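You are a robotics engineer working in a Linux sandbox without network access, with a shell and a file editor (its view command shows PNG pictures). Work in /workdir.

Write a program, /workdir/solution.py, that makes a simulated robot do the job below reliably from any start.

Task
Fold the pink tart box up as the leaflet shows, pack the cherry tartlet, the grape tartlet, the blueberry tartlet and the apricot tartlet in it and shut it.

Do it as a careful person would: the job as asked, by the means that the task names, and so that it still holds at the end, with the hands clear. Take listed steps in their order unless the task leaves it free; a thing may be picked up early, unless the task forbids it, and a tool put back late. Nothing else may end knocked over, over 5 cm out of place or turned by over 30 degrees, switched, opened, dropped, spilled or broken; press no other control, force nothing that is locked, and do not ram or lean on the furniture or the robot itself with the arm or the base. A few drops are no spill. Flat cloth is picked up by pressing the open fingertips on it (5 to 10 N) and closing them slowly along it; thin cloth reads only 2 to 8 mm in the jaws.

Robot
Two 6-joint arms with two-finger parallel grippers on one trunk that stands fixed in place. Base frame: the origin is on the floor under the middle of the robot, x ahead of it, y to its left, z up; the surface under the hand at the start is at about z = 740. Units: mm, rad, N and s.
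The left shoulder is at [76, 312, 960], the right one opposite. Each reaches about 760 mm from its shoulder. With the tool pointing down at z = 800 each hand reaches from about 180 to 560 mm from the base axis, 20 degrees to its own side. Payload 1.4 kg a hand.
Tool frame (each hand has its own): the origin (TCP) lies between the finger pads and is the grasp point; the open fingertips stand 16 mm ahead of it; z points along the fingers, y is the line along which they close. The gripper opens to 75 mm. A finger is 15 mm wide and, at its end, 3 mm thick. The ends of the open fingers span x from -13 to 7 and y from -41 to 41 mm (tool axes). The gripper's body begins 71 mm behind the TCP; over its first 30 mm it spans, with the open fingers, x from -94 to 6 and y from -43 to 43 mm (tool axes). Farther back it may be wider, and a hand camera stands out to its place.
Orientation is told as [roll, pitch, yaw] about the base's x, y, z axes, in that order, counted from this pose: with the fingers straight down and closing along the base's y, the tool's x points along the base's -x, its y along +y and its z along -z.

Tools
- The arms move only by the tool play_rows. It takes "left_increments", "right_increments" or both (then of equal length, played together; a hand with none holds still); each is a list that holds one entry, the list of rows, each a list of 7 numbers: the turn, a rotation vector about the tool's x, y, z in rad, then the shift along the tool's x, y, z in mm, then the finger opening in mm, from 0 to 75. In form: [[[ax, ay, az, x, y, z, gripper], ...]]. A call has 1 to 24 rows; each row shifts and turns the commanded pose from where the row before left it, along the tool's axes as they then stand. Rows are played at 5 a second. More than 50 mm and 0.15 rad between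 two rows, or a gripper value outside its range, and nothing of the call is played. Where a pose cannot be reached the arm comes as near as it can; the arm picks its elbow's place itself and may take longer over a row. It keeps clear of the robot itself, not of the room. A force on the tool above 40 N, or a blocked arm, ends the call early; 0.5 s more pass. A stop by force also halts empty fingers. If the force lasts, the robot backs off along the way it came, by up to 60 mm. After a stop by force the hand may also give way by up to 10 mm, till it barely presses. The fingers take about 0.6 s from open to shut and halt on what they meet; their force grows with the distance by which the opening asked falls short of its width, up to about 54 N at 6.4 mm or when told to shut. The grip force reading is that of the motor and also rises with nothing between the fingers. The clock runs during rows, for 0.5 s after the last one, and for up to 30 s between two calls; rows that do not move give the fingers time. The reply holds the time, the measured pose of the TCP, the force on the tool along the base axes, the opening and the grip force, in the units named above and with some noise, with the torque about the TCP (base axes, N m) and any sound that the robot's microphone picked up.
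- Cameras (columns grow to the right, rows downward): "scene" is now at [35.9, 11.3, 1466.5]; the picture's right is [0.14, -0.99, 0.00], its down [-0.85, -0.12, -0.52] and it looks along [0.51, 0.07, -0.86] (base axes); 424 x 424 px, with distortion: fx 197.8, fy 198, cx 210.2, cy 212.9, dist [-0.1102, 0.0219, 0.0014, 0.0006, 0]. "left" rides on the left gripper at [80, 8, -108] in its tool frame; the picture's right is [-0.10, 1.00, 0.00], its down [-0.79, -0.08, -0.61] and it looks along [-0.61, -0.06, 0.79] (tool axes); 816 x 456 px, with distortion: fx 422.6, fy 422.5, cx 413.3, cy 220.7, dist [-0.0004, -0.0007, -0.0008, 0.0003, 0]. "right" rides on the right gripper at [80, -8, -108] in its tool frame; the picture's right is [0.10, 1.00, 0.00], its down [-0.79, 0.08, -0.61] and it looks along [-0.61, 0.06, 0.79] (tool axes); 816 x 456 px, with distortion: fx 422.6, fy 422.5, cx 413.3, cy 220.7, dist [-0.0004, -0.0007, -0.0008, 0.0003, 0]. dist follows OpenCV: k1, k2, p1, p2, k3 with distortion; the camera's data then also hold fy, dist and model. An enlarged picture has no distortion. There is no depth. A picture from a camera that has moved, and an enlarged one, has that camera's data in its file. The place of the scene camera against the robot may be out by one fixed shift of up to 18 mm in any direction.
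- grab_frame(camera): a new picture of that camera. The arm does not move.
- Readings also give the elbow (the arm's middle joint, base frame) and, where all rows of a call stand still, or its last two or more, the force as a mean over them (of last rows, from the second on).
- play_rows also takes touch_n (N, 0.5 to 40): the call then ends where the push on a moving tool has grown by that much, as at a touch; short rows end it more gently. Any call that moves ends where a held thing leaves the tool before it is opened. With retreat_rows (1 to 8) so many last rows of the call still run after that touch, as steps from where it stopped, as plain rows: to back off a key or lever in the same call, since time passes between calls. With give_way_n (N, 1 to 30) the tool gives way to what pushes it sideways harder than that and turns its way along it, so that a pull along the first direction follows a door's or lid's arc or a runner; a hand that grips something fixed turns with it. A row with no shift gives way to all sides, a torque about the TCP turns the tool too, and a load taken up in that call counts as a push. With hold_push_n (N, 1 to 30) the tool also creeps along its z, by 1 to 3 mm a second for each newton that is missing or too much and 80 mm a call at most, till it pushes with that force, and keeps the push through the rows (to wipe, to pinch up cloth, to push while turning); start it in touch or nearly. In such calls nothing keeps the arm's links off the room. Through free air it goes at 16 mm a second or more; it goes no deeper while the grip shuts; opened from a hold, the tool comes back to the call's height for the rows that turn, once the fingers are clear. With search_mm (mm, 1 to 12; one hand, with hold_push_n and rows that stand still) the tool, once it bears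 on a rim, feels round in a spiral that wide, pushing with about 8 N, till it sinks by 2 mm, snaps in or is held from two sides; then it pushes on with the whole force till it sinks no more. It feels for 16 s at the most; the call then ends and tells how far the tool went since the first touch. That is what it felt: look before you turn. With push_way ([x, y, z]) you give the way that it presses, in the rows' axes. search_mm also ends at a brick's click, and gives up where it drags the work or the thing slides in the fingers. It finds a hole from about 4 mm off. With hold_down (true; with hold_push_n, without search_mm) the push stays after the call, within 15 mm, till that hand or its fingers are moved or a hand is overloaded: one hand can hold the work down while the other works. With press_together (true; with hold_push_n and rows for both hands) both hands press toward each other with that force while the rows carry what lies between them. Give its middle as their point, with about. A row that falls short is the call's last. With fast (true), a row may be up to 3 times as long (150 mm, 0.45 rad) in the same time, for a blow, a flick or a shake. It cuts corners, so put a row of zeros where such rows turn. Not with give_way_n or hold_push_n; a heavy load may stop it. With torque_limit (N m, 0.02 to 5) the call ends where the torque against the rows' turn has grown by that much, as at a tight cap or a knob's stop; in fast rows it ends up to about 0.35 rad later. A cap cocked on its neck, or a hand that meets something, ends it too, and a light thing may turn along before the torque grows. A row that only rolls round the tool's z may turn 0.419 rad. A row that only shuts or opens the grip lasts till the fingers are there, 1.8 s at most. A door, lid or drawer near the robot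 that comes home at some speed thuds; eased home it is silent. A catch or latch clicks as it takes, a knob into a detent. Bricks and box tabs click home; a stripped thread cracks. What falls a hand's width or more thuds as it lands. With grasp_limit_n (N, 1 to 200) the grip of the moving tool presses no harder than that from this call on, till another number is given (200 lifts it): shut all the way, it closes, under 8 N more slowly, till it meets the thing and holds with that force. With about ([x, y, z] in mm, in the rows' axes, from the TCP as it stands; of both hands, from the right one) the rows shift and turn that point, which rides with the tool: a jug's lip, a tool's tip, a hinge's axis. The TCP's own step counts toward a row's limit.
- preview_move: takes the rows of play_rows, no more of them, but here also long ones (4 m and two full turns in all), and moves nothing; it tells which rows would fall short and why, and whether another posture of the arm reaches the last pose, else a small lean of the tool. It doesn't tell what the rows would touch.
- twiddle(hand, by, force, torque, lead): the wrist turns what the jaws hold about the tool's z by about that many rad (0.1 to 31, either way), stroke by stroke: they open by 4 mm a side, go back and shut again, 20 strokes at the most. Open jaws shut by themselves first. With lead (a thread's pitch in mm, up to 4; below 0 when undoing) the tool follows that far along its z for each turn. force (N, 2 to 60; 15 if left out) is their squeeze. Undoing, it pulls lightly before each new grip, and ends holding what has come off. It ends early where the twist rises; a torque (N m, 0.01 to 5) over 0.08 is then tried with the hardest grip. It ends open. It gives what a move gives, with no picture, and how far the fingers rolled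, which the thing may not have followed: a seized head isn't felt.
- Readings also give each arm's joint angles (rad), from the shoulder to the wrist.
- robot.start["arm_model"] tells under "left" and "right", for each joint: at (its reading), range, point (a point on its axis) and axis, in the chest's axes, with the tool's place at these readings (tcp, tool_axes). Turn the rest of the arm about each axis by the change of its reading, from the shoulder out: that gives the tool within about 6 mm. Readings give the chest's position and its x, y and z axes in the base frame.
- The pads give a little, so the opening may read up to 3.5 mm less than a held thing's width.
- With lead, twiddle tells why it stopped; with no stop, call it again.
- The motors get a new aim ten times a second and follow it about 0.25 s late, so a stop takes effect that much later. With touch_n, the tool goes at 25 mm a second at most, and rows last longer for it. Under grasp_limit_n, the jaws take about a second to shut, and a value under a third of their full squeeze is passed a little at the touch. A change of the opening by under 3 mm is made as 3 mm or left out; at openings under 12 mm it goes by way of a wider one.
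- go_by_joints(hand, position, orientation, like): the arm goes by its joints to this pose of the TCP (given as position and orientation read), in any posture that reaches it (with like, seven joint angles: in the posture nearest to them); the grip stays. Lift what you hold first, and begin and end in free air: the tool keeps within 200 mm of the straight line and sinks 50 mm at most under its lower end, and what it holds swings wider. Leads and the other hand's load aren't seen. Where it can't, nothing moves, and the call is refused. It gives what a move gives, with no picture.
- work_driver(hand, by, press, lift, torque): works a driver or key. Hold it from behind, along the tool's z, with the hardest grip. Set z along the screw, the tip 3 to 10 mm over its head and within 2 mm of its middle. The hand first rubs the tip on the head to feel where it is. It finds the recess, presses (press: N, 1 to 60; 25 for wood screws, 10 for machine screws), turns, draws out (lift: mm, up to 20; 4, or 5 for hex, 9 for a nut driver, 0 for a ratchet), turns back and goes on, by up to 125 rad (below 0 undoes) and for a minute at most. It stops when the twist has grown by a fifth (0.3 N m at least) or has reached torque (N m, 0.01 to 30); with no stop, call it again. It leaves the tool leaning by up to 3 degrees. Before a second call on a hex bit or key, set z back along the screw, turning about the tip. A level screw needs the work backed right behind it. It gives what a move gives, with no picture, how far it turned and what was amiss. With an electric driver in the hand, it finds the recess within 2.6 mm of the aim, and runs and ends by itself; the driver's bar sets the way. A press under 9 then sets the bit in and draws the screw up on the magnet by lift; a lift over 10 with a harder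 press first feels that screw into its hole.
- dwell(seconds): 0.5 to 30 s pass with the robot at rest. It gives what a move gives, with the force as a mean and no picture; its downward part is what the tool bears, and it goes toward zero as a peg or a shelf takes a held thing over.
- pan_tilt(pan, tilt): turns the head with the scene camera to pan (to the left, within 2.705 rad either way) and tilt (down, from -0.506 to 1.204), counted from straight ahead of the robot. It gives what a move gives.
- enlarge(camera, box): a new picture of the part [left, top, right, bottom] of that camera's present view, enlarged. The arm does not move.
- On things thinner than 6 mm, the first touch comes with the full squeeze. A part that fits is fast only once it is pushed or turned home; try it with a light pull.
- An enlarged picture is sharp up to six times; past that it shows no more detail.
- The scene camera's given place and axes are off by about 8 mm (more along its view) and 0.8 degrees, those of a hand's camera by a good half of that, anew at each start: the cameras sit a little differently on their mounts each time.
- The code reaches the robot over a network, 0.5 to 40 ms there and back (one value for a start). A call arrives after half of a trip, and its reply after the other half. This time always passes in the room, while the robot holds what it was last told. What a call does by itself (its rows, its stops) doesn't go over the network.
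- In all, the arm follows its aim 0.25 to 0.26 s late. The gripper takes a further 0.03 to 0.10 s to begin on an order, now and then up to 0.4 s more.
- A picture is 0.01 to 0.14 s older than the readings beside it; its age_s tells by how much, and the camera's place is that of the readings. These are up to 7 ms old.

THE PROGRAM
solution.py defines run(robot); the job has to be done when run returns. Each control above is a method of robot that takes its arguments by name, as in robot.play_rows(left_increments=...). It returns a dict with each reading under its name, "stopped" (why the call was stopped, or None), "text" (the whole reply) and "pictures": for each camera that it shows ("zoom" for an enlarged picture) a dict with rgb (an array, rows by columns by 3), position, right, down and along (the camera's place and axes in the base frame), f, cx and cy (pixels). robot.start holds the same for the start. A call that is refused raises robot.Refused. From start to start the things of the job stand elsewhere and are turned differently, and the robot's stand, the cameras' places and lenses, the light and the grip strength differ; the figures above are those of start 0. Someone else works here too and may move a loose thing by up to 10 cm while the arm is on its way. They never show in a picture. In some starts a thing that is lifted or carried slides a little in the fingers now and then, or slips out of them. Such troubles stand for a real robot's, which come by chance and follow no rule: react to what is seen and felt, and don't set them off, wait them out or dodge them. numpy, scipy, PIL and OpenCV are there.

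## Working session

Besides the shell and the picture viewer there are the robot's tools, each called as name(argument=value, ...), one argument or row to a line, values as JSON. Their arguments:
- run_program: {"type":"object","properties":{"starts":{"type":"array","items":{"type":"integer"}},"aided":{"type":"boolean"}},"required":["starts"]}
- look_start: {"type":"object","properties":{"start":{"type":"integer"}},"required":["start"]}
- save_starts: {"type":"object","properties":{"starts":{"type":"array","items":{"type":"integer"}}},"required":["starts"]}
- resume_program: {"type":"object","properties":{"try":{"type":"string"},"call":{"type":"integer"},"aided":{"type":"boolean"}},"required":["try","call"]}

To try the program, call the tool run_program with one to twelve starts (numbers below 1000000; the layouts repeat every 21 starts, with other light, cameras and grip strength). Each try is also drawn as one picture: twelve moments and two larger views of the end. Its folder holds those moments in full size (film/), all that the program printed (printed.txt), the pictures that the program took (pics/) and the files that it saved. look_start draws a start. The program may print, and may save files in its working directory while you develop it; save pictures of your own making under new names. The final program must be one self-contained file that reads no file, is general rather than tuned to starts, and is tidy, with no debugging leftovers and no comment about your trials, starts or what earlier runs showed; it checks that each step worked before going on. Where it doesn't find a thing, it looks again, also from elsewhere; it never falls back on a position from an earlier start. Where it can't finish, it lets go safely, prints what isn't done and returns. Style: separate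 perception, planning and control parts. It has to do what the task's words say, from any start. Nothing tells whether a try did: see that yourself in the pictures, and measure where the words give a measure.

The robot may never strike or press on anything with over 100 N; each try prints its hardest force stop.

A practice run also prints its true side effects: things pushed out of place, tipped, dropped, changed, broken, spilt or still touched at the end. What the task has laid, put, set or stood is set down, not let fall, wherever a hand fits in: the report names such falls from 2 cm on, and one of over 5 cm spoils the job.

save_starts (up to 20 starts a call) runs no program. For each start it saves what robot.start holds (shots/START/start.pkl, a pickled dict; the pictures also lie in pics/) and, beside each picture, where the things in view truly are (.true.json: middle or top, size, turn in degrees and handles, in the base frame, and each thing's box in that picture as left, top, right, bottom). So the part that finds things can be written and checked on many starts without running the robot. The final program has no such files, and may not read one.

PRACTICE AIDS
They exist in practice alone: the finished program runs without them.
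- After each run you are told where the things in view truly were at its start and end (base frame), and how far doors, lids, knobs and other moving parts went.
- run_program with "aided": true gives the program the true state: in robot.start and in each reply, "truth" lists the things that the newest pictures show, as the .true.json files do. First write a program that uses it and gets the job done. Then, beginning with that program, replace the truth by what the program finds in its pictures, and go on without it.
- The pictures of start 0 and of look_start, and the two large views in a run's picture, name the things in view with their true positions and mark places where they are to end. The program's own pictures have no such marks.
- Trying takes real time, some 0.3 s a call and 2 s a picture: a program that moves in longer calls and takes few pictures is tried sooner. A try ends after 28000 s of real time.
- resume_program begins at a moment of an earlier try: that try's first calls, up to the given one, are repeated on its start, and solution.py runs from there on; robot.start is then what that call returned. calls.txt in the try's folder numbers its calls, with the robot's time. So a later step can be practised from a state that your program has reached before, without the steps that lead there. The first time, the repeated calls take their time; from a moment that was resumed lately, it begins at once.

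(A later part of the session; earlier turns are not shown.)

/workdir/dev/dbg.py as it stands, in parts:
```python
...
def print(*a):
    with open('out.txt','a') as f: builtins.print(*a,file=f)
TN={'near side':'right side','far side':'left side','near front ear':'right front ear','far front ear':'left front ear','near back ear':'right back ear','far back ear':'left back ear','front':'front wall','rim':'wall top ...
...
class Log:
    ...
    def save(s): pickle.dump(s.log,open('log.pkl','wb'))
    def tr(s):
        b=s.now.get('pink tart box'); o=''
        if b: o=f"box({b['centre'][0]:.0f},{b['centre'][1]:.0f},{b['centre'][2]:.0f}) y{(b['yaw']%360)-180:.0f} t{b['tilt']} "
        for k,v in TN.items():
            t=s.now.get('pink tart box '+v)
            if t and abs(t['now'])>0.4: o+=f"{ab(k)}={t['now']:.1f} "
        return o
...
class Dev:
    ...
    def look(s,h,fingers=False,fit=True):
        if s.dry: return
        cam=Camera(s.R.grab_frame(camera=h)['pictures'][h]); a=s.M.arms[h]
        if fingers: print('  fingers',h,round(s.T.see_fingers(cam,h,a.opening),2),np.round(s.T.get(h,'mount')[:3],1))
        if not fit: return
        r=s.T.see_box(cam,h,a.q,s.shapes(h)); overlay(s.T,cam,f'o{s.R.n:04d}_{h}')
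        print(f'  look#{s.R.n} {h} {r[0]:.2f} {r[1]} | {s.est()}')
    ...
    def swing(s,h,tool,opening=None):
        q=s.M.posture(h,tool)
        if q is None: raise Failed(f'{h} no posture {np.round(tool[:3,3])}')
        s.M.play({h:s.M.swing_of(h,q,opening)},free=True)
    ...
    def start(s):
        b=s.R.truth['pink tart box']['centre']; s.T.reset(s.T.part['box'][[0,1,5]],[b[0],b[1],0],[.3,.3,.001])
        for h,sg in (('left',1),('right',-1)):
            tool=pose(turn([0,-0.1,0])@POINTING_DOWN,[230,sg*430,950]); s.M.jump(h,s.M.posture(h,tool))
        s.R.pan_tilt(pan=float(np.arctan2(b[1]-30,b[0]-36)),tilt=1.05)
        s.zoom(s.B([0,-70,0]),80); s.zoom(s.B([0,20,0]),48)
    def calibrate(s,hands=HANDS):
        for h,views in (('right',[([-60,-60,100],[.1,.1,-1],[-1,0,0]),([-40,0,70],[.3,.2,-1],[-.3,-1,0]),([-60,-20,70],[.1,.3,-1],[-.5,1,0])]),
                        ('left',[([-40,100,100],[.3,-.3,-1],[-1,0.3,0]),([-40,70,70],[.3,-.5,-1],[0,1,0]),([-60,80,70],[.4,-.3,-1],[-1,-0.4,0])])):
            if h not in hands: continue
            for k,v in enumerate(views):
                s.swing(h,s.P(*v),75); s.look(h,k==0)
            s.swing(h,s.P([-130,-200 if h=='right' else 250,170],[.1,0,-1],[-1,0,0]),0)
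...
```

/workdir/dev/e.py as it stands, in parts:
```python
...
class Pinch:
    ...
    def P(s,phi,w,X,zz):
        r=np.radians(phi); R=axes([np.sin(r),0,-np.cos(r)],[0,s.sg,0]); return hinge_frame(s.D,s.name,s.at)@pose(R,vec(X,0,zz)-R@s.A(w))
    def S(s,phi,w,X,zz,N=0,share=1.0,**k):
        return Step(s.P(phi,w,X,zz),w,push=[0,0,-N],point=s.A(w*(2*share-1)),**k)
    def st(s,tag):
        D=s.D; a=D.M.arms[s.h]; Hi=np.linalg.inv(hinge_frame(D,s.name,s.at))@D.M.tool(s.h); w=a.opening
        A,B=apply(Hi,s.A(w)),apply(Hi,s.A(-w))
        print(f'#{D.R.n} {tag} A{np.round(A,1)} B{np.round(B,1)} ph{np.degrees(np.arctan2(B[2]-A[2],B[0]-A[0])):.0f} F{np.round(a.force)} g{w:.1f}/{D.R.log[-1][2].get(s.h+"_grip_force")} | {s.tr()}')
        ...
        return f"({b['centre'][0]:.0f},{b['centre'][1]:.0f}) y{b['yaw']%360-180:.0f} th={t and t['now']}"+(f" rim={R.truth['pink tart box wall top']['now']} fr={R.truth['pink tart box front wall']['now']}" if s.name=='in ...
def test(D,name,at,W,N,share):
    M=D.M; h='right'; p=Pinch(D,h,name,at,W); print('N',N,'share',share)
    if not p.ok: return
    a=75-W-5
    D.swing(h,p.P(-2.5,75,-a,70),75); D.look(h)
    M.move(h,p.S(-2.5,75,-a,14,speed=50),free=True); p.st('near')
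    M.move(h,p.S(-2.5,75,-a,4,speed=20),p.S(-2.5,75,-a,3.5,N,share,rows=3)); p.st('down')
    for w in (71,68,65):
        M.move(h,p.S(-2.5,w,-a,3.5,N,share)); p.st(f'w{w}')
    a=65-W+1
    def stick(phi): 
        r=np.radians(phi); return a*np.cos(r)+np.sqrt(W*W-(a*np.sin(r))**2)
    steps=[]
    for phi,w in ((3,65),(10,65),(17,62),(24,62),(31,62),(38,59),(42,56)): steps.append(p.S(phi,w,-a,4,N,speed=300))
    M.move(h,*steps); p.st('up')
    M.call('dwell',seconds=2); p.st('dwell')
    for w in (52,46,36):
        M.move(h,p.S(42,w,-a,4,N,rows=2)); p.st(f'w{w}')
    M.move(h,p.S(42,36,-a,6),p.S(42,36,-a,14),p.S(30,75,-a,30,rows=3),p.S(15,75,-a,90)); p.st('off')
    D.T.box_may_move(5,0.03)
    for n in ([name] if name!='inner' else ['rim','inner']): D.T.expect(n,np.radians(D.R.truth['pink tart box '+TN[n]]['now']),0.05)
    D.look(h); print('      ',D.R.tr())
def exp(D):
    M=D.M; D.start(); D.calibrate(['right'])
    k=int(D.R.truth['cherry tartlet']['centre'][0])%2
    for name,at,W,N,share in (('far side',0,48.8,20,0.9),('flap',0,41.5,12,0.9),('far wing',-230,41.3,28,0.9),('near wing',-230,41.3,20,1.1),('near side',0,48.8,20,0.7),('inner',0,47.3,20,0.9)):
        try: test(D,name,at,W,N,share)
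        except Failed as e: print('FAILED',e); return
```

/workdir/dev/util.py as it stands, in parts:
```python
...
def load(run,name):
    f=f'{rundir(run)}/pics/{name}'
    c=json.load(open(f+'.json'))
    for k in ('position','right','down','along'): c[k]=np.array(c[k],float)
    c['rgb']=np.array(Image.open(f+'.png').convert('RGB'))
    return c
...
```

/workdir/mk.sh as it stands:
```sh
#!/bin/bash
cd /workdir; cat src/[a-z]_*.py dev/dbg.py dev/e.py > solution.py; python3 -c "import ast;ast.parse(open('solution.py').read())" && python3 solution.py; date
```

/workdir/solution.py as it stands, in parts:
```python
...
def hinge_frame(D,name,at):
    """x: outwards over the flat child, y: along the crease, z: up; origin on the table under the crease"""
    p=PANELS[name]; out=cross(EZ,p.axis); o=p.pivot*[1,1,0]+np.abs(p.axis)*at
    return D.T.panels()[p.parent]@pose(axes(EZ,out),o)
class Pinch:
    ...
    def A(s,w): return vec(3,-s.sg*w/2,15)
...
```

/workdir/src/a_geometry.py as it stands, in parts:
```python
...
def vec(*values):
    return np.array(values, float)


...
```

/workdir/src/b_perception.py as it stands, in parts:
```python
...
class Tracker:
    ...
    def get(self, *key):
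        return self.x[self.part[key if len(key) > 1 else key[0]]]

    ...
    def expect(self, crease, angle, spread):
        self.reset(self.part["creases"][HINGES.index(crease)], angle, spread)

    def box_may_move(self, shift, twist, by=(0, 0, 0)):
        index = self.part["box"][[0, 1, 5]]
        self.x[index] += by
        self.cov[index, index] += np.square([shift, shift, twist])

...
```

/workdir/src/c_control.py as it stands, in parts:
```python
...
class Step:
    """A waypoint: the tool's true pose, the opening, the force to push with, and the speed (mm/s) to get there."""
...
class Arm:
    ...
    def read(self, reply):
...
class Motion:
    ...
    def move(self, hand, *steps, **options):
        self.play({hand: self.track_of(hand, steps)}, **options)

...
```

```bash
cd /workdir && for s in 3 10; do grep -v look runs/021_start$s/out.txt | tail -n +5 | grep -v -E "dwell|near A|w46" | cut -c1-150; done
```

```text
N 20 share 0.9
#18 down A[-18.1   0.3   1.4] B[56.4 -0.2 -0.9] ph-2 F[ 1.  1. 23.] g74.6/0.0 | (410,-191) y0 th=0.0
#19 w71 A[-17.2   0.2   2.9] B[53.4 -0.3  0.8] ph-2 F[ 5.  1. 17.] g70.6/0.1 | (410,-191) y0 th=0.0
#20 w68 A[-17.4   1.4   2.8] B[49.9  1.1  1.1] ph-1 F[ 4.  1. 18.] g67.4/0.0 | (410,-191) y0 th=0.0
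#21 w65 A[-17.4   1.1   2.9] B[49.1  0.8  1.6] ph-1 F[ 1. -0. 16.] g66.5/11.8 | (410,-191) y0 th=0.6
#22 up A[-23.9  -1.1  -0.1] B[19.5 -0.8 37.7] ph41 F[-0.  2. 20.] g57.6/0.1 | (410,-191) y0 th=0.0
#24 w52 A[-23.1  -1.6  -0.3] B[15.  -1.2 32.8] ph41 F[-1.  1. 23.] g50.4/0.1 | (410,-191) y0 th=0.0
#26 w36 A[-22.5  -1.1  -0.7] B[ 3.9 -0.9 22.3] ph41 F[-0.  1. 23.] g35.0/0.1 | (410,-191) y0 th=0.0
#27 off A[-10.6   1.2  94.1] B[ 61.2   1.5 115.4] ph17 F[-6. -1.  0.] g74.9/0.1 | (402,-193) y1 th=0.0
       box(402,-193,741) y1 t0 
== flap -1 [-1.    0.79]
N 12 share 0.9
#32 down A[-23.5   0.1   4.8] B[51.4 -0.7  2.3] ph-2 F[ 0.  0. 15.] g74.9/0.1 | (402,-193) y1 th=0.0
#33 w71 A[-23.3   0.8   5.2] B[47.5  0.3  3. ] ph-2 F[ 3. -4. 14.] g70.8/0.1 | (402,-195) y1 th=0.0
#34 w68 A[-23.2   0.9   5.6] B[44.4  0.4  3.7] ph-2 F[ 2. -3. 11.] g67.7/0.0 | (402,-195) y1 th=0.0
#35 w65 A[-23.    1.2   5.9] B[41.8  0.7  4.2] ph-2 F[ 4. -4. 10.] g64.8/0.7 | (402,-195) y1 th=0.4
#36 up A[-23.2  -0.9   5.5] B[19.4 -1.2 44.3] ph42 F[ 0. -0. 16.] g57.6/0.1 | (402,-195) y1 th=1.3
#38 w52 A[-22.2  -0.6   5.5] B[15.2 -1.  40. ] ph43 F[-0. -0. 14.] g50.9/0.1 | (402,-196) y1 th=1.3
#40 w36 A[-22.1   0.4   5.3] B[ 3.7  0.2 29.7] ph43 F[-1.  0. 16.] g35.5/0.2 | (402,-196) y1 th=1.3
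#41 off A[-16.4   8.3  91.6] B[ 55.6   7.5 112.4] ph16 F[ 1. -0. -2.] g74.9/0.1 | (401,-190) y0 th=1.3
       box(401,-190,742) y0 t0 flap=1.3 
== far wing 1 [0.73 0.34]
N 28 share 0.9
#46 down A[-28.4  -1.6   0.1] B[46.5 -2.4 -2.9] ph-2 F[ 4. -2. 30.] g74.9/0.0 | (401,-190) y0 th=0.1
#47 w71 A[-26.7  -0.4   1.3] B[44.1 -1.  -0.9] ph-2 F[ 4. -1. 24.] g70.8/0.2 | (401,-190) y0 th=0.1
#48 w68 A[-27.1  -1.    1.5] B[40.5 -1.8 -0.9] ph-2 F[ 4.  0. 24.] g67.7/0.0 | (401,-190) y0 th=0.1
#49 w65 A[-27.4  -1.    1.3] B[38.5 -1.8 -0.7] ph-2 F[ 4. -1. 24.] g66.0/8.4 | (401,-190) y0 th=0.7
#50 up A[-35.9   1.5  -5.1] B[ 6.7  0.9 28.9] ph39 F[-1. -2. 31.] g54.5/0.0 | (401,-190) y1 th=7.7
#52 w52 A[-36.7  -1.2  -5. ] B[ 2.2 -2.2 26.2] ph39 F[-1. -0. 31.] g49.9/0.2 | (401,-190) y1 th=7.7
#54 w36 A[-36.2  -1.7  -5.1] B[-9.1 -2.2 16.8] ph39 F[-1.  0. 31.] g34.8/0.0 | (401,-191) y1 th=7.7
#55 off A[-15.3  -4.1  92.2] B[ 56.2  -4.5 114.5] ph17 F[-5.  2.  0.] g74.9/0.0 | (399,-190) y0 th=7.7
       box(399,-190,742) y0 t0 flap=1.3 FW=7.7 
== near wing 1 [0.2  0.14]
N 20 share 1.1
#61 down A[-20.1  -2.1  -1.4] B[54.8 -1.4 -2. ] ph-0 F[-1. -0. 26.] g74.9/0.0 | (399,-190) y0 th=0.1
#62 w71 A[-20.4  -0.9   0. ] B[50.4 -0.1  0.5] ph0 F[-2.  0. 24.] g70.8/0.1 | (398,-190) y0 th=0.1
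#63 w68 A[-21.2  -1.4   0.8] B[48.2 -0.7  1.4] ph1 F[-2.  0. 23.] g69.4/8.8 | (398,-190) y0 th=0.7
#64 w65 A[-20.   -0.3   0.9] B[48.2 -0.1  1.8] ph1 F[-2. -0. 24.] g68.2/19.3 | (398,-190) y0 th=1.1
#65 up A[-27.1   1.    4.3] B[14.   0.7 41.2] ph42 F[-4.  1. 22.] g55.2/0.0 | (398,-190) y0 th=1.0
#67 w52 A[-27.    0.6   4.3] B[10.8  0.2 38.4] ph42 F[-3.  0. 22.] g50.9/0.0 | (398,-190) y0 th=1.0
#69 w36 A[-26.4  -0.    4.3] B[-0.8 -0.2 27.6] ph42 F[-2. -1. 20.] g34.6/0.0 | (398,-190) y0 th=1.0
#70 off A[-27.5   0.2  91.5] B[ 45.    0.4 110.3] ph15 F[ 3. -1.  1.] g74.9/0.0 | (399,-189) y0 th=1.0
       box(399,-189,742) y0 t0 flap=1.3 NW=1.0 FW=7.7 
== near side -1 [0.17 0.18]
N 20 share 0.7
#76 down A[-15.6   0.7   0.9] B[59.  -0.1 -0.5] ph-1 F[ 0. -2. 26.] g74.6/0.0 | (399,-189) y0 th=0.0
#77 w71 A[-16.2  -0.3   1.2] B[54.4 -0.8  0.6] ph-1 F[-4.  0. 24.] g70.6/0.1 | (398,-189) y0 th=0.2
#78 w68 A[-16.4  -0.5   1.4] B[53.7 -0.8  1.1] ph-0 F[-3.  0. 25.] g70.1/14.8 | (398,-189) y0 th=0.6
#79 w65 A[-14.3  -0.1   1.4] B[52.9 -0.3  1.3] ph-0 F[-4.  0. 23.] g67.2/12.2 | (399,-189) y0 th=0.8
#80 up A[-17.4  -0.6   3.8] B[24.7 -0.3 42.3] ph42 F[-3.  0. 22.] g57.1/0.0 | (400,-190) y0 th=0.1
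#82 w52 A[-17.   -0.6   3.9] B[20.4 -0.2 38.4] ph43 F[-3.  0. 21.] g50.9/0.2 | (400,-190) y0 th=0.1
#84 w36 A[-16.3  -0.2   3.9] B[ 9.3 -0.  27.4] ph43 F[-4. -0. 20.] g34.8/0.1 | (399,-190) y0 th=0.1
#85 off A[-21.9   1.2  92.4] B[ 50.7   0.7 110.9] ph14 F[3. 1. 0.] g74.9/0.0 | (403,-190) y0 th=0.1
       box(403,-190,742) y0 t0 NW=1.0 
== inner 1 [ 0.71 -1.  ]
N 20 share 0.9
#90 down A[-21.8  -2.4   1.3] B[53.1 -2.  -1.7] ph-2 F[ 1. -2. 23.] g74.9/0.0 | (403,-190) y0 th=-0.0 rim=0.0 fr=-0.0
#91 w71 A[-20.4  -3.1   2.2] B[51.  -2.8 -0.7] ph-2 F[ 1.  2. 19.] g71.5/3.9 | (403,-189) y0 th=-0.0 rim=0.1 fr=-0.0
#92 w68 A[-19.9  -3.2   2.7] B[49.2 -2.9  0.1] ph-2 F[ 2.  4. 17.] g69.1/4.6 | (403,-188) y0 th=-0.0 rim=0.5 fr=-0.0
#93 w65 A[-18.5  -3.4   2.7] B[48.7 -3.1  0.4] ph-2 F[ 2.  3. 18.] g67.2/10.7 | (403,-189) y0 th=0.2 rim=0.7 fr=-0.0
#94 up A[-17.8  -3.4   2.3] B[23.3 -2.4 38.9] ph42 F[ 0.  0. 22.] g55.0/0.0 | (404,-190) y0 th=-0.0 rim=0.3 fr=-0.0
#96 w52 A[-17.9  -3.3   2. ] B[19.7 -2.6 35.9] ph42 F[-0.  0. 22.] g50.6/0.2 | (404,-190) y0 th=-0.0 rim=0.3 fr=-0.0
#98 w36 A[-17.3  -3.6   2. ] B[ 9.  -3.2 25.6] ph42 F[ 1.  0. 21.] g35.3/0.1 | (404,-189) y0 th=-0.0 rim=0.3 fr=-0.0
#99 off A[-11.2  -7.3  89.7] B[ 60.8  -7.2 110.5] ph16 F[-4. -2.  0.] g74.9/0.1 | (402,-195) y0 th=-0.0 rim=0.3 fr=0.0
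       box(402,-195,741) y0 t0 
N 20 share 0.9
#18 down A[-26.    3.    2.3] B[48.   2.6 -0.8] ph-2 F[-5.  0. 22.] g74.1/0.2 | (410,-191) y0 th=-0.0
#19 w71 A[-24.2   3.9   2.9] B[48.   3.6  0.3] ph-2 F[ 4.  2. 18.] g72.2/7.0 | (410,-191) y0 th=0.2
#20 w68 A[-23.    4.2   2.8] B[47.4  3.8  1. ] ph-2 F[ 0.  0. 17.] g70.4/11.3 | (410,-191) y0 th=1.2
#21 w65 A[-20.5   3.    2.9] B[47.   2.6  1.5] ph-1 F[-1.  0. 17.] g67.6/11.1 | (410,-191) y0 th=1.8
#22 up A[-24.7  -0.5   1.6] B[17.3 -0.3 37. ] ph40 F[-1.  0. 20.] g54.9/0.1 | (409,-191) y0 th=4.4
#24 w52 A[-23.8   0.6   2. ] B[14.3  1.3 35.1] ph41 F[-3. -0. 23.] g50.5/0.0 | (409,-191) y0 th=4.4
#26 w36 A[-24.4   1.2   0.8] B[ 1.8  1.7 24. ] ph41 F[-3. -2. 25.] g35.0/0.1 | (410,-191) y0 th=4.4
#27 off A[-7.3  5.2 95.2] B[ 64.3   5.2 117.6] ph17 F[-6. -1.  0.] g75.0/0.1 | (402,-193) y1 th=4.4
       box(402,-193,742) y1 t0 FS=4.4 
== flap -1 [-1.    0.69]
N 12 share 0.9
#32 down A[-27.6   0.9   4.4] B[47.1  0.3  1.7] ph-2 F[ 1.  0. 16.] g74.7/0.1 | (402,-193) y1 th=0.0
#33 w71 A[-26.6   1.5   4.4] B[45.   1.   1.8] ph-2 F[ 1. -2. 14.] g71.6/3.7 | (402,-194) y1 th=0.0
#34 w68 A[-25.7   1.7   4.7] B[44.1  1.3  2.3] ph-2 F[ 2. -3. 11.] g69.8/10.9 | (402,-194) y1 th=0.4
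#35 w65 A[-23.3   1.9   4.8] B[43.   1.3  3. ] ph-1 F[ 3. -4. 11.] g66.3/8.4 | (402,-193) y1 th=1.2
#36 up A[-24.8   2.3   5. ] B[15.7  2.1 43. ] ph43 F[ 0. -1. 16.] g55.5/0.1 | (402,-193) y1 th=0.9
#38 w52 A[-23.4   1.9   4.9] B[13.9  1.6 39.8] ph43 F[-1. -0. 15.] g51.1/0.2 | (402,-193) y1 th=0.9
#40 w36 A[-21.7   2.1   5.1] B[ 4.4  1.8 29.3] ph43 F[-1. -2. 14.] g35.6/0.1 | (402,-194) y1 th=0.9
#41 off A[-20.7   3.9  90.9] B[ 51.5   3.4 111.3] ph16 F[ 0.  0. -1.] g75.0/0.0 | (401,-188) y1 th=0.9
       box(401,-188,742) y1 t0 FS=4.4 flap=0.9 
== far wing 1 [0.6  0.34]
N 28 share 0.9
#46 down A[-28.9  -1.2   1.6] B[46.1 -1.7 -1.4] ph-2 F[-1.  1. 31.] g75.0/0.1 | (401,-188) y1 th=0.0
#47 w71 A[-26.8  -1.1   2.8] B[44.1 -1.6  0.2] ph-2 F[ 2. -0. 24.] g71.0/0.7 | (402,-188) y1 th=0.1
#48 w68 A[-26.7  -1.5   2.7] B[41.5 -2.   0.6] ph-2 F[ 4.  1. 25.] g68.2/0.1 | (402,-188) y1 th=0.3
#49 w65 A[-26.6  -1.5   2.7] B[41.  -2.1  0.6] ph-2 F[-2.  2. 25.] g67.6/13.2 | (402,-188) y1 th=0.4
#50 up A[-34.4   1.7  -1.9] B[10.2  0.9 34.1] ph39 F[-1.  1. 29.] g57.4/0.1 | (402,-188) y1 th=14.6
#52 w52 A[-34.3   1.8  -2.3] B[ 4.7  0.8 29.8] ph39 F[-3.  1. 32.] g50.5/0.0 | (403,-188) y1 th=14.6
#54 w36 A[-33.7   2.1  -2.6] B[-7.6  1.6 19.3] ph40 F[-4.  2. 33.] g34.1/0.1 | (403,-189) y1 th=14.6
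#55 off A[-11.2  -1.5  94.7] B[ 59.7  -0.9 117.1] ph17 F[-4.  2. -0.] g74.4/0.2 | (398,-188) y0 th=14.6
       box(398,-188,742) y0 t0 FS=4.4 flap=0.9 FW=14.6 
== near wing 1 [ 0.09 -1.  ]
N 20 share 1.1
#61 down A[-22.4  -3.8   0.4] B[52.  -2.7 -0.6] ph-1 F[ 2. -0. 24.] g74.4/0.1 | (398,-188) y0 th=0.1
#62 w71 A[-24.2  -2.9   1.2] B[46.8 -2.   0.4] ph-1 F[-3.  0. 23.] g71.0/0.0 | (398,-188) y0 th=0.1
#63 w68 A[-24.   -2.4   1.1] B[46.4 -1.6  0.7] ph-0 F[-3.  0. 24.] g70.4/12.8 | (398,-188) y0 th=0.7
#64 w65 A[-22.   -1.2   1.8] B[45.6 -1.   2.1] ph0 F[-4.  1. 24.] g67.6/15.7 | (398,-188) y0 th=2.1
#65 up A[-24.3  -0.4   4.1] B[16.6 -0.5 40.7] ph42 F[-3.  0. 21.] g54.9/0.0 | (399,-187) y0 th=0.1
#67 w52 A[-23.8  -0.5   4.2] B[13.6 -0.7 38.1] ph42 F[-4.  1. 22.] g50.5/0.0 | (399,-187) y0 th=0.1
#69 w36 A[-24.3  -1.4   4.2] B[ 1.5 -1.5 27.9] ph43 F[-4.  0. 22.] g35.0/0.0 | (398,-187) y0 th=0.1
FAILED the right arm cannot reach [ 345. -416.  777.]
```

```bash
cd /workdir && tail -8 runs/020_start7/calls.txt | cut -c1-200; cat runs/020_start7/printed.txt | cut -c1-200 | tail; python3 - <<'EOF'
s=open('dev/e.py').read()
s=s[:s.index('def test(')]
open('dev/pin.py','w').write(s)
open('dev/e.py','w').write('''
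def exp(D):
    M=D.M; h='right'
    D.R.grab_frame(camera='scene')
    D.T.expect('far side',np.radians(71),0.05)
    D.start(); D.calibrate(['right'])
    p=Pinch(D,h,'far side',0,48.8); a=30; N=20
    D.swing(h,p.P(5,75,-a,90),75); D.look(h)
    M.move(h,p.S(5,75,-a,14,speed=50),free=True); p.st('near')
    M.move(h,p.S(5,75,-a,4,speed=20),p.S(5,75,-a,3.5,N,1,rows=3)); p.st('down')
    for w in (60,54,51,48,45,42,39,36,33,36,39,42,45,48,51,54,60):
        M.move(h,p.S(5,w,-a,3.5,N)); p.st(f'w{w}')
    M.move(h,p.S(35,75,-a,3.5,N,rows=5)); p.st('tilt')
    for w in (60,54,48,42,36,30,24,18,14,18,24,30,36,42,48,54,60):
        M.move(h,p.S(35,w,-a,3.5,N)); p.st(f'w{w}')
''')
EOF
sed -i 's#dev/dbg.py dev/e.py#dev/dbg.py dev/pin.py dev/e.py#' mk.sh; ./mk.sh
```

```text
54 83.5 s play_rows
55 84.9 s play_rows
56 86.6 s play_rows
57 88.1 s play_rows
58 89.7 s dwell
59 93.2 s dwell
60 103.7 s dwell
61 134.2 s dwell
['stopped', 'text', 'clock', 'left_position', 'left_orientation', 'left_contact_force', 'left_wrist_torque', 'left_opening', 'left_grip_force', 'left_joint angles', 'left_elbow', 'right_position', 'ri
82.2 [('left side', 138.6), ('left front ear', -4.5)] 2.1
83.5 [('left side', 120.9), ('left front ear', -0.7)] 20.3
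84.9 [('left side', 71.3), ('left front ear', -0.7)] 50.0
86.6 [('left side', 71.3), ('left front ear', -0.7)] 74.9
88.1 [('left side', 71.3), ('left front ear', -0.7)] 74.9
89.7 [('left side', 71.3), ('left front ear', -0.7)] 74.9
93.2 [('left side', 71.3), ('left front ear', -0.7)] 74.9
103.7 [('left side', 71.3), ('left front ear', -0.7)] 74.9
134.2 [('left side', 71.3), ('left front ear', -0.7)] 74.9
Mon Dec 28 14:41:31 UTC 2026
```

resume_program(
  try="020_start7",
  call=58,
  aided=true,
)

```text
start 7: the program crashed; ended at 148 s after 46 calls; force stops 0; side effects: tart box is still touched; tart box left side is still touched; picture: runs/022_start7/film.png
truly, at the start (base frame, mm): pink tart box middle [360.0, -191.0, 742.0], turned 180.0 degrees; cherry tartlet middle [369.0, 180.0, 762.0], turned 80.0 degrees; pink tart box inside top [360.0, -193.0, 743.0], turned 180.0 degrees; grape tartlet middle [383.0, 265.0, 762.0], turned 103.0 degrees; blueberry tartlet middle [270.0, 197.0, 762.0], turned 126.0 degrees; apricot tartlet middle [285.0, 282.0, 762.0], turned 149.0 degrees; pink tart box front wall middle [360.0, -80.0, 741.0], turned to 0.0 degrees (shut 90.0, open 0.0); pink tart box wall top middle [360.0, -52.0, 741.0], turned to -0.0 degrees (shut 90.0, open 0.0); pink tart box inner wall middle [360.0, -25.0, 741.0], turned to -0.0 degrees (shut 90.0, open 0.0); pink tart box right front ear middle [254.0, -79.0, 741.0], turned to 0.0 degrees (shut 90.0, open 0.0); pastry board middle [327.0, 231.0, 746.0], turned 80.0 degrees; pink tart box right side middle [254.0, -191.0, 742.0], turned to -0.0 degrees (shut 90.0, open 0.0); pink tart box left front ear middle [466.0, -79.0, 741.0], turned to 0.0 degrees (shut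 90.0, open 0.0); pink tart box left side middle [466.0, -191.0, 742.0], turned to -0.0 degrees (shut 90.0, open 0.0); pink tart box back wall middle [360.0, -303.0, 742.0], turned to -0.0 degrees (shut 90.0, open 0.0); pink tart box right back ear middle [254.0, -302.0, 742.0], turned to -0.0 degrees (shut 90.0, open 0.0)
truly, at the end (base frame, mm): pink tart box middle [394.0, -191.0, 741.0], turned -178.0 degrees; cherry tartlet middle [369.0, 180.0, 762.0], turned 80.0 degrees; pink tart box inside top [394.0, -193.0, 743.0], turned -178.0 degrees; grape tartlet middle [383.0, 265.0, 762.0], turned 103.0 degrees; blueberry tartlet middle [270.0, 197.0, 762.0], turned 126.0 degrees; apricot tartlet middle [285.0, 282.0, 762.0], turned 149.0 degrees; pink tart box left side middle [462.0, -189.0, 762.0], turned to 122.8 degrees (shut 90.0, open 0.0); pink tart box left front ear middle [460.0, -77.0, 762.0], turned to -0.7 degrees (shut 90.0, open 0.0); pink tart box left back ear middle [466.0, -300.0, 762.0], turned to -0.7 degrees (shut 90.0, open 0.0); pink tart box front wall middle [391.0, -80.0, 742.0], turned to 0.1 degrees (shut 90.0, open 0.0); pink tart box back wall middle [397.0, -302.0, 742.0], turned to 0.0 degrees (shut 90.0, open 0.0); pink tart box wall top middle [390.0, -52.0, 742.0], turned to 0.0 degrees (shut 90.0, open 0.0); pink tart box right side middle [288.0, -194.0, 742.0], turned to 1.2 degrees (shut 90.0, open 0.0); pink tart box inner wall middle [390.0, -25.0, 742.0], turned to -0.0 degrees (shut 90.0, open 0.0); pink tart box right front ear middle [285.0, -82.0, 742.0], turned to 0.5 degrees (shut 90.0, open 0.0); pink tart box right back ear middle [291.0, -305.0, 742.0], turned to 0.1 degrees (shut 90.0, open 0.0)
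truly, parts that move: pink tart box front wall turns from 90 (shut) to 0 (open) degrees: 0 at the start, 0 to 0.1 on the way, 0.1 at the end; pink tart box wall top turns from 90 (shut) to 0 (open) degrees: -0 at the start, -0 to -0 on the way, 0 at the end; pink tart box inner wall turns from 90 (shut) to 0 (open) degrees: -0 at the start, -0 to -0 on the way, -0 at the end; pink tart box right front ear turns from 90 (shut) to 0 (open) degrees: 0 at the start, 0 to 0.6 on the way, 0.5 at the end; pink tart box right side turns from 90 (shut) to 0 (open) degrees: -0 at the start, -0 to 1.3 on the way, 1.2 at the end; pink tart box left front ear turns from 90 (shut) to 0 (open) degrees: 0 at the start, -4.5 to 0 on the way, -0.7 at the end; pink tart box left side turns from 90 (shut) to 0 (open) degrees: -0 at the start, -0 to 138.6 on the way, 122.8 at the end; pink tart box back wall turns from 90 (shut) to 0 (open) degrees: -0 at the start, -0 to -0 on the way, 0 at the end
Traceback (most recent call last):
  File "solution.py", line 849, in run
    try: exp(Dev(R))
         ~~~^^^^^^^^
  File "solution.py", line 888, in exp
    M.move(h,p.S(35,w,-a,3.5,N)); p.st(f'w{w}')
    ~~~~~~^^^^^^^^^^^^^^^^^^^^^^
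  File "solution.py", line 740, in move
    self.play({hand: self.track_of(hand, steps)}, **options)
    ~~~~~~~~~^^^^^^^^^^^^^^^^^^^^^^^^^^^^^^^^^^^^^^^^^^^^^^^
  File "solution.py", line 734, in play
    raise Failed(f"a move was cut short ({reply['stopped'] or short[0]})")
<run_path>.Failed: a move was cut short (stopped in row 1 (right hand): the arm was blocked (hand on something outside); the commanded pose is now the measured one)
```

```bash
cd /workdir && cat runs/022_start7/out.txt | cut -c1-150
```

```text
  zoom#6 0.88 297 | est(398.0,-191.0) y0.0 FS=69
  zoom#7 0.86 146 | est(398.0,-191.0) y0.0 FS=69
  fingers right 0.93 [ 3.7 -0.7 -2.5]
  look#9 right 0.70 107 | est(398.0,-191.0) y0.0 FS=69
  look#11 right 0.75 91 | est(398.0,-191.0) y0.0 FS=69
  look#14 right 0.75 60 | est(398.0,-191.0) y0.0 FS=69
== far side -1 [0.32 0.66]
  look#17 right 0.70 90 | est(398.0,-191.0) y0.0 FS=69
#18 near A[-28.8   0.6  15.3] B[45.8  0.4 22.2] ph5 F[-0. -0.  2.] g74.9/0.1 | (398,-191) y1 th=71.3
#19 down A[-30.1   2.2   2.4] B[44.1  2.5  9. ] ph5 F[ 1.  0. 24.] g74.5/0.1 | (398,-191) y1 th=71.3
#20 w60 A[-29.1   2.4   3. ] B[30.2  2.4  8.5] ph5 F[ 3. -0. 17.] g59.5/0.0 | (398,-191) y1 th=71.2
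#21 w54 A[-28.4   2.    2.8] B[24.9  1.9  8.1] ph6 F[ 3.  1. 17.] g53.5/0.1 | (399,-191) y1 th=71.2
#22 w51 A[-28.3   2.    2.8] B[21.9  2.   7.9] ph6 F[ 3.  1. 17.] g50.4/0.1 | (399,-191) y1 th=71.2
#23 w48 A[-27.7   1.9   2.9] B[19.3  1.8  7.6] ph6 F[ 2.  1. 17.] g47.2/0.1 | (400,-191) y1 th=71.8
#24 w45 A[-27.3   1.3   2.9] B[16.6  1.1  7.4] ph6 F[ 2.  1. 16.] g44.1/0.0 | (400,-191) y1 th=75.4
#25 w42 A[-27.1   1.7   3.1] B[13.6  1.5  7.2] ph6 F[ 3.  1. 17.] g40.9/0.1 | (400,-191) y1 th=78.9
#26 w39 A[-27.2   1.7   2.9] B[10.7  1.5  6.9] ph6 F[ 2. -0. 16.] g38.1/0.2 | (400,-191) y1 th=82.6
#27 w36 A[-26.8   1.4   3. ] B[8.  1.2 6.6] ph6 F[ 3.  1. 17.] g35.0/0.1 | (400,-191) y1 th=86.0
#28 w33 A[-26.4   1.2   3.1] B[5.2 1.  6.4] ph6 F[ 2.  1. 17.] g31.8/0.1 | (400,-191) y1 th=89.3
#29 w36 A[-27.1   1.8   2.5] B[8.7 1.7 6.1] ph6 F[-4. -1. 17.] g36.0/0.1 | (400,-191) y1 th=84.6
#30 w39 A[-27.5   1.7   2.1] B[11.1  1.4  5.8] ph5 F[-3.  0. 19.] g38.8/0.0 | (400,-191) y1 th=80.8
#31 w42 A[-27.3   1.8   2.5] B[14.5  1.5  6.4] ph5 F[-2.  0. 20.] g42.0/0.1 | (400,-191) y1 th=77.2
#32 w45 A[-27.    1.9   2.4] B[17.6  1.8  6.6] ph5 F[-3.  1. 20.] g44.8/0.2 | (400,-191) y1 th=73.7
#33 w48 A[-27.1   1.5   2.3] B[20.3  1.7  6.8] ph5 F[-3. -0. 18.] g47.6/0.1 | (400,-191) y1 th=71.3
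#34 w51 A[-27.3   1.5   2.3] B[23.3  1.8  7. ] ph5 F[-1.  0. 20.] g50.8/0.1 | (400,-191) y1 th=71.3
#35 w54 A[-27.1   1.6   2.1] B[26.1  2.   7.2] ph5 F[-4.  1. 20.] g53.5/0.1 | (400,-191) y1 th=71.3
#36 w60 A[-27.2   1.6   2.4] B[32.1  2.1  7.8] ph5 F[-3.  0. 20.] g59.5/0.1 | (400,-191) y1 th=71.3
#37 tilt A[-30.8  -0.1   1.8] B[30.4 -0.  43.7] ph34 F[ 3.  1. 15.] g74.2/0.1 | (400,-191) y1 th=71.3
#38 w60 A[-30.7  -0.1   1.6] B[18.4 -0.1 35.8] ph35 F[ 3. -1. 14.] g59.8/0.0 | (400,-191) y1 th=73.8
#39 w54 A[-29.3   0.4   1.5] B[14.3  0.  31.9] ph35 F[ 4. -2. 14.] g53.2/0.0 | (397,-191) y1 th=79.1
#40 w48 A[-29.3   0.9   1. ] B[ 9.8  0.4 28.2] ph35 F[ 5. -2. 14.] g47.6/0.0 | (395,-191) y1 th=84.4
#41 w42 A[-28.6   0.8   0.8] B[ 4.9  0.3 24.3] ph35 F[ 4. -0. 14.] g40.9/0.0 | (394,-191) y2 th=92.7
#42 w36 A[-27.7   0.7   0.8] B[ 0.8  0.2 21. ] ph35 F[ 3. -1. 16.] g35.0/0.1 | (394,-191) y2 th=99.5
#43 w30 A[-27.4   0.7   0.5] B[-3.4  0.4 17.5] ph35 F[ 4. -2. 16.] g29.4/0.1 | (394,-191) y2 th=106.1
#44 w24 A[-26.7   0.6   0.2] B[-7.7  0.3 13.8] ph35 F[ 2. -1. 18.] g23.4/0.0 | (394,-191) y2 th=112.6
#45 w18 A[-26.5   0.    0.1] B[-12.8  -0.1   9.9] ph36 F[ 3. -1. 19.] g16.8/0.1 | (394,-191) y2 th=120.0
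```

```bash
cd /workdir && ls runs/022_start7/film; python3 -c "
from PIL import Image
im=Image.open('runs/022_start7/film.png'); print(im.size); im.crop((0,600,1280,1000)).save('tmp/a.png')
import pickle
L=pickle.load(open('runs/022_start7/log.pkl','rb'))
for n,k,e in L[35:47]: print(n,e['right_contact_force'],e['right_wrist_torque'],e['right_position'],e['right_orientation'],e['right_opening'],[x for x in e if x not in L[0][2]])
"
```

```text
00_81s.png
01_87s.png
02_90s.png
03_93s.png
04_99s.png
05_105s.png
06_113s.png
07_119s.png
08_126s.png
09_133s.png
10_140s.png
11_148s.png
(1280, 1000)
play_rows [-2.9, 0.4, 19.9] [-0.06, 0.43, -0.1] [479.5, -188.3, 757.5] [-0.061, -0.012, 1.553] 59.5 ['clock', 'left_position', 'left_orientation', 'left_contact_force', 'left_wrist_torque', 'left_opening', 'left_grip_force', 'left_joint angles', 'left_elbow', 'right_position', 'right_orientation', 'right_contact_force', 'right_wrist_torque', 'right_opening', 'right_grip_force', 'right_joint angles', 'right_elbow', "right joints allow a turn about the tool's z of", 'chest position', 'chest axes', 'head pan, tilt']
play_rows [2.8, 0.8, 15.2] [0.0, 0.33, 0.05] [469.6, -188.6, 769.5] [-0.567, -0.05, 1.571] 74.2 ['clock', 'left_position', 'left_orientation', 'left_contact_force', 'left_wrist_torque', 'left_opening', 'left_grip_force', 'left_joint angles', 'left_elbow', 'right_position', 'right_orientation', 'right_contact_force', 'right_wrist_torque', 'right_opening', 'right_grip_force', 'right_joint angles', 'right_elbow', "right joints allow a turn about the tool's z of", 'chest position', 'chest axes', 'head pan, tilt']
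play_rows [2.9, -0.7, 14.4] [-0.07, 0.2, 0.15] [463.5, -188.7, 765.4] [-0.576, -0.049, 1.571] 59.8 ['clock', 'left_position', 'left_orientation', 'left_contact_force', 'left_wrist_torque', 'left_opening', 'left_grip_force', 'left_joint angles', 'left_elbow', 'right_position', 'right_orientation', 'right_contact_force', 'right_wrist_torque', 'right_opening', 'right_grip_force', 'right_joint angles', 'right_elbow', "right joints allow a turn about the tool's z of", 'chest position', 'chest axes', 'head pan, tilt']
play_rows [4.0, -1.6, 13.7] [-0.05, 0.11, 0.07] [462.1, -188.4, 763.4] [-0.576, -0.056, 1.565] 53.2 ['clock', 'left_position', 'left_orientation', 'left_contact_force', 'left_wrist_torque', 'left_opening', 'left_grip_force', 'left_joint angles', 'left_elbow', 'right_position', 'right_orientation', 'right_contact_force', 'right_wrist_torque', 'right_opening', 'right_grip_force', 'right_joint angles', 'right_elbow', "right joints allow a turn about the tool's z of", 'chest position', 'chest axes', 'head pan, tilt']
play_rows [5.0, -2.4, 14.3] [-0.01, 0.12, 0.13] [459.9, -188.0, 761.4] [-0.574, -0.056, 1.56] 47.6 ['clock', 'left_position', 'left_orientation', 'left_contact_force', 'left_wrist_torque', 'left_opening', 'left_grip_force', 'left_joint angles', 'left_elbow', 'right_position', 'right_orientation', 'right_contact_force', 'right_wrist_torque', 'right_opening', 'right_grip_force', 'right_joint angles', 'right_elbow', "right joints allow a turn about the tool's z of", 'chest position', 'chest axes', 'head pan, tilt']
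play_rows [4.3, -0.5, 14.5] [-0.05, 0.11, 0.09] [457.7, -188.1, 759.3] [-0.579, -0.058, 1.56] 40.9 ['clock', 'left_position', 'left_orientation', 'left_contact_force', 'left_wrist_torque', 'left_opening', 'left_grip_force', 'left_joint angles', 'left_elbow', 'right_position', 'right_orientation', 'right_contact_force', 'right_wrist_torque', 'right_opening', 'right_grip_force', 'right_joint angles', 'right_elbow', "right joints allow a turn about the tool's z of", 'chest position', 'chest axes', 'head pan, tilt']
play_rows [3.0, -1.1, 15.6] [-0.01, 0.08, 0.07] [456.1, -188.2, 757.6] [-0.581, -0.058, 1.558] 35.0 ['clock', 'left_position', 'left_orientation', 'left_contact_force', 'left_wrist_torque', 'left_opening', 'left_grip_force', 'left_joint angles', 'left_elbow', 'right_position', 'right_orientation', 'right_contact_force', 'right_wrist_torque', 'right_opening', 'right_grip_force', 'right_joint angles', 'right_elbow', "right joints allow a turn about the tool's z of", 'chest position', 'chest axes', 'head pan, tilt']
play_rows [4.1, -1.8, 15.6] [-0.01, 0.11, 0.1] [454.1, -188.1, 755.7] [-0.583, -0.052, 1.559] 29.4 ['clock', 'left_position', 'left_orientation', 'left_contact_force', 'left_wrist_torque', 'left_opening', 'left_grip_force', 'left_joint angles', 'left_elbow', 'right_position', 'right_orientation', 'right_contact_force', 'right_wrist_torque', 'right_opening', 'right_grip_force', 'right_joint angles', 'right_elbow', "right joints allow a turn about the tool's z of", 'chest position', 'chest axes', 'head pan, tilt']
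play_rows [2.5, -1.3, 18.1] [-0.01, 0.09, 0.1] [452.3, -188.2, 753.7] [-0.585, -0.052, 1.557] 23.4 ['clock', 'left_position', 'left_orientation', 'left_contact_force', 'left_wrist_torque', 'left_opening', 'left_grip_force', 'left_joint angles', 'left_elbow', 'right_position', 'right_orientation', 'right_contact_force', 'right_wrist_torque', 'right_opening', 'right_grip_force', 'right_joint angles', 'right_elbow', "right joints allow a turn about the tool's z of", 'chest position', 'chest axes', 'head pan, tilt']
play_rows [3.0, -0.7, 18.9] [0.04, 0.11, 0.07] [449.8, -188.7, 751.7] [-0.586, -0.049, 1.557] 16.8 ['clock', 'left_position', 'left_orientation', 'left_contact_force', 'left_wrist_torque', 'left_opening', 'left_grip_force', 'left_joint angles', 'left_elbow', 'right_position', 'right_orientation', 'right_contact_force', 'right_wrist_torque', 'right_opening', 'right_grip_force', 'right_joint angles', 'right_elbow', "right joints allow a turn about the tool's z of", 'chest position', 'chest axes', 'head pan, tilt']
play_rows [0.1, 1.0, 2.1] [-0.01, 0.11, 0.05] [455.8, -186.8, 756.0] [-0.618, -0.056, 1.554] 14.0 ['clock', 'left_position', 'left_orientation', 'left_contact_force', 'left_wrist_torque', 'left_opening', 'left_grip_force', 'left_joint angles', 'left_elbow', 'right_position', 'right_orientation', 'right_contact_force', 'right_wrist_torque', 'right_opening', 'right_grip_force', 'right_joint angles', 'right_elbow', "right joints allow a turn about the tool's z of", 'chest position', 'chest axes', 'head pan, tilt', 'stops so far', 'stopped in row 1 (right hand)']
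```

View /workdir/tmp/a.png

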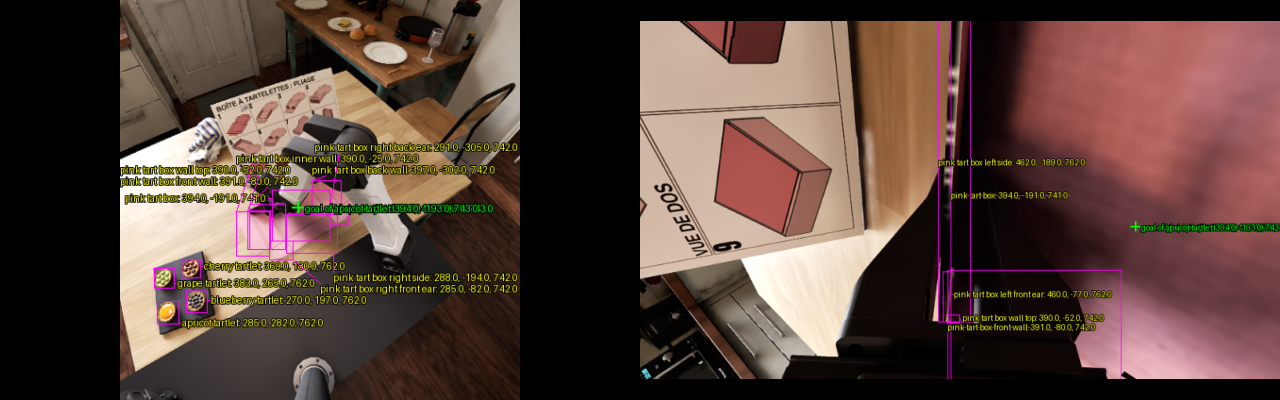

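```bash
cd /workdir && cat > dev/e.py <<'EOF'
def test(D,name,at,W,N,tilt,side,rate):
    M=D.M; h='right'; p=Pinch(D,h,name,at,W,36)
    if not p.ok: return
    def S(phi,w,a,N,share=1,fx=0,**k):
        return Step(p.P(phi,w,-a,3.5),w,push=hinge_frame(D,name,at)[:3,:3]@vec(-fx,0,-N),point=p.A(w*(2*share-1)),speed=300,**k)
    a=75-W-4
    D.swing(h,p.P(tilt,75,-a,70),75); D.look(h)
    M.move(h,p.S(tilt,75,-a,15,speed=50),free=True)
    M.move(h,p.S(tilt,75,-a,6,speed=20),S(tilt,75,a,N,.9,rows=3)); p.st(f'N{N} t{tilt} s{side} r{rate}')
    M.move(h,S(tilt,71,a,N,.9),S(tilt,68,a-1,N,.9),S(tilt,65,a-4,N,.9,side)); p.st('shut')
    a-=5; steps=[]; wq=65
    for k,th in enumerate((0,3,8,15,23,31,39,46)):
        a-=rate; r=np.radians(th); d=vec(a+W*np.cos(r),W*np.sin(r)); w=np.linalg.norm(d); phi=np.degrees(np.arctan2(d[1],d[0]))-3
        st=S(phi,w,a,N,1,side)
        if w-2<wq-1.5: wq=min(wq-3,round(w-2))
        st.opening=wq; steps.append(st)
    M.move(h,*steps); p.st('up')
    M.move(h,p.S(phi,wq,-a,5),p.S(phi,wq,-a,14),p.S(20,75,-a,35,rows=3),p.S(10,75,-a,90)); 
    D.T.box_may_move(5,0.03)
    for n in ([name] if name!='inner' else ['rim','inner']): D.T.expect(n,np.radians(D.R.truth['pink tart box '+TN[n]]['now']),0.05)
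    D.look(h); print('      ->',p.tr())
def exp(D):
    M=D.M; D.start(); D.calibrate(['right'])
    k=int(D.R.truth['cherry tartlet']['centre'][0])
    N,tilt,side,rate={357:(26,-4.5,0,1.0),483:(26,-4.5,3,1.0),369:(18,-4.5,2,1.0)}.get(k,(26,-6,2,0.5))
    for name,at,W in (('far side',0,48.8),('flap',0,41.5),('far wing',-230,41.3),('near wing',-230,41.3),('near side',0,48.8),('inner',0,47.3)):
        try: test(D,name,at,W,N,tilt,side,rate)
        except Failed as e: print('FAILED',e); return
EOF
./mk.sh; for s in 3 10 7 14; do python3 dev/dry.py $s && grep -E "==|FAIL" tmp/dry/out.txt | tr '\n' ' '; done
```

```text
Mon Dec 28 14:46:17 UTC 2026
3 ok 106 s
== far side -1 [0.34 0.65] == flap -1 [-1.    0.73] == far wing 1 [0.65 0.31] == near wing 1 [0.21 0.19] == near side -1 [0.22 0.25] == inner 1 [ 0.62 -1.  ] 10 ok 107 s
== far side -1 [0.34 0.65] == flap -1 [-1.    0.73] == far wing 1 [0.65 0.31] == near wing 1 [0.21 0.19] == near side -1 [0.22 0.25] == inner 1 [ 0.62 -1.  ] 7 ok 101 s
== far side -1 [0.31 0.73] == flap -1 [-1.    0.86] == far wing 1 [0.74 0.27] == near wing -1 [0.15 0.35] == near side 1 [0.37 0.2 ] == inner 1 [ 0.76 -1.  ] 14 ok 96 s
== far side -1 [0.46 0.7 ] == flap -1 [-1.    0.64] == far wing 1 [0.56 0.19] == near wing -1 [0.05 0.13] == near side -1 [0.25 0.28] == inner 1 [ 0.71 -1.  ] 
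```

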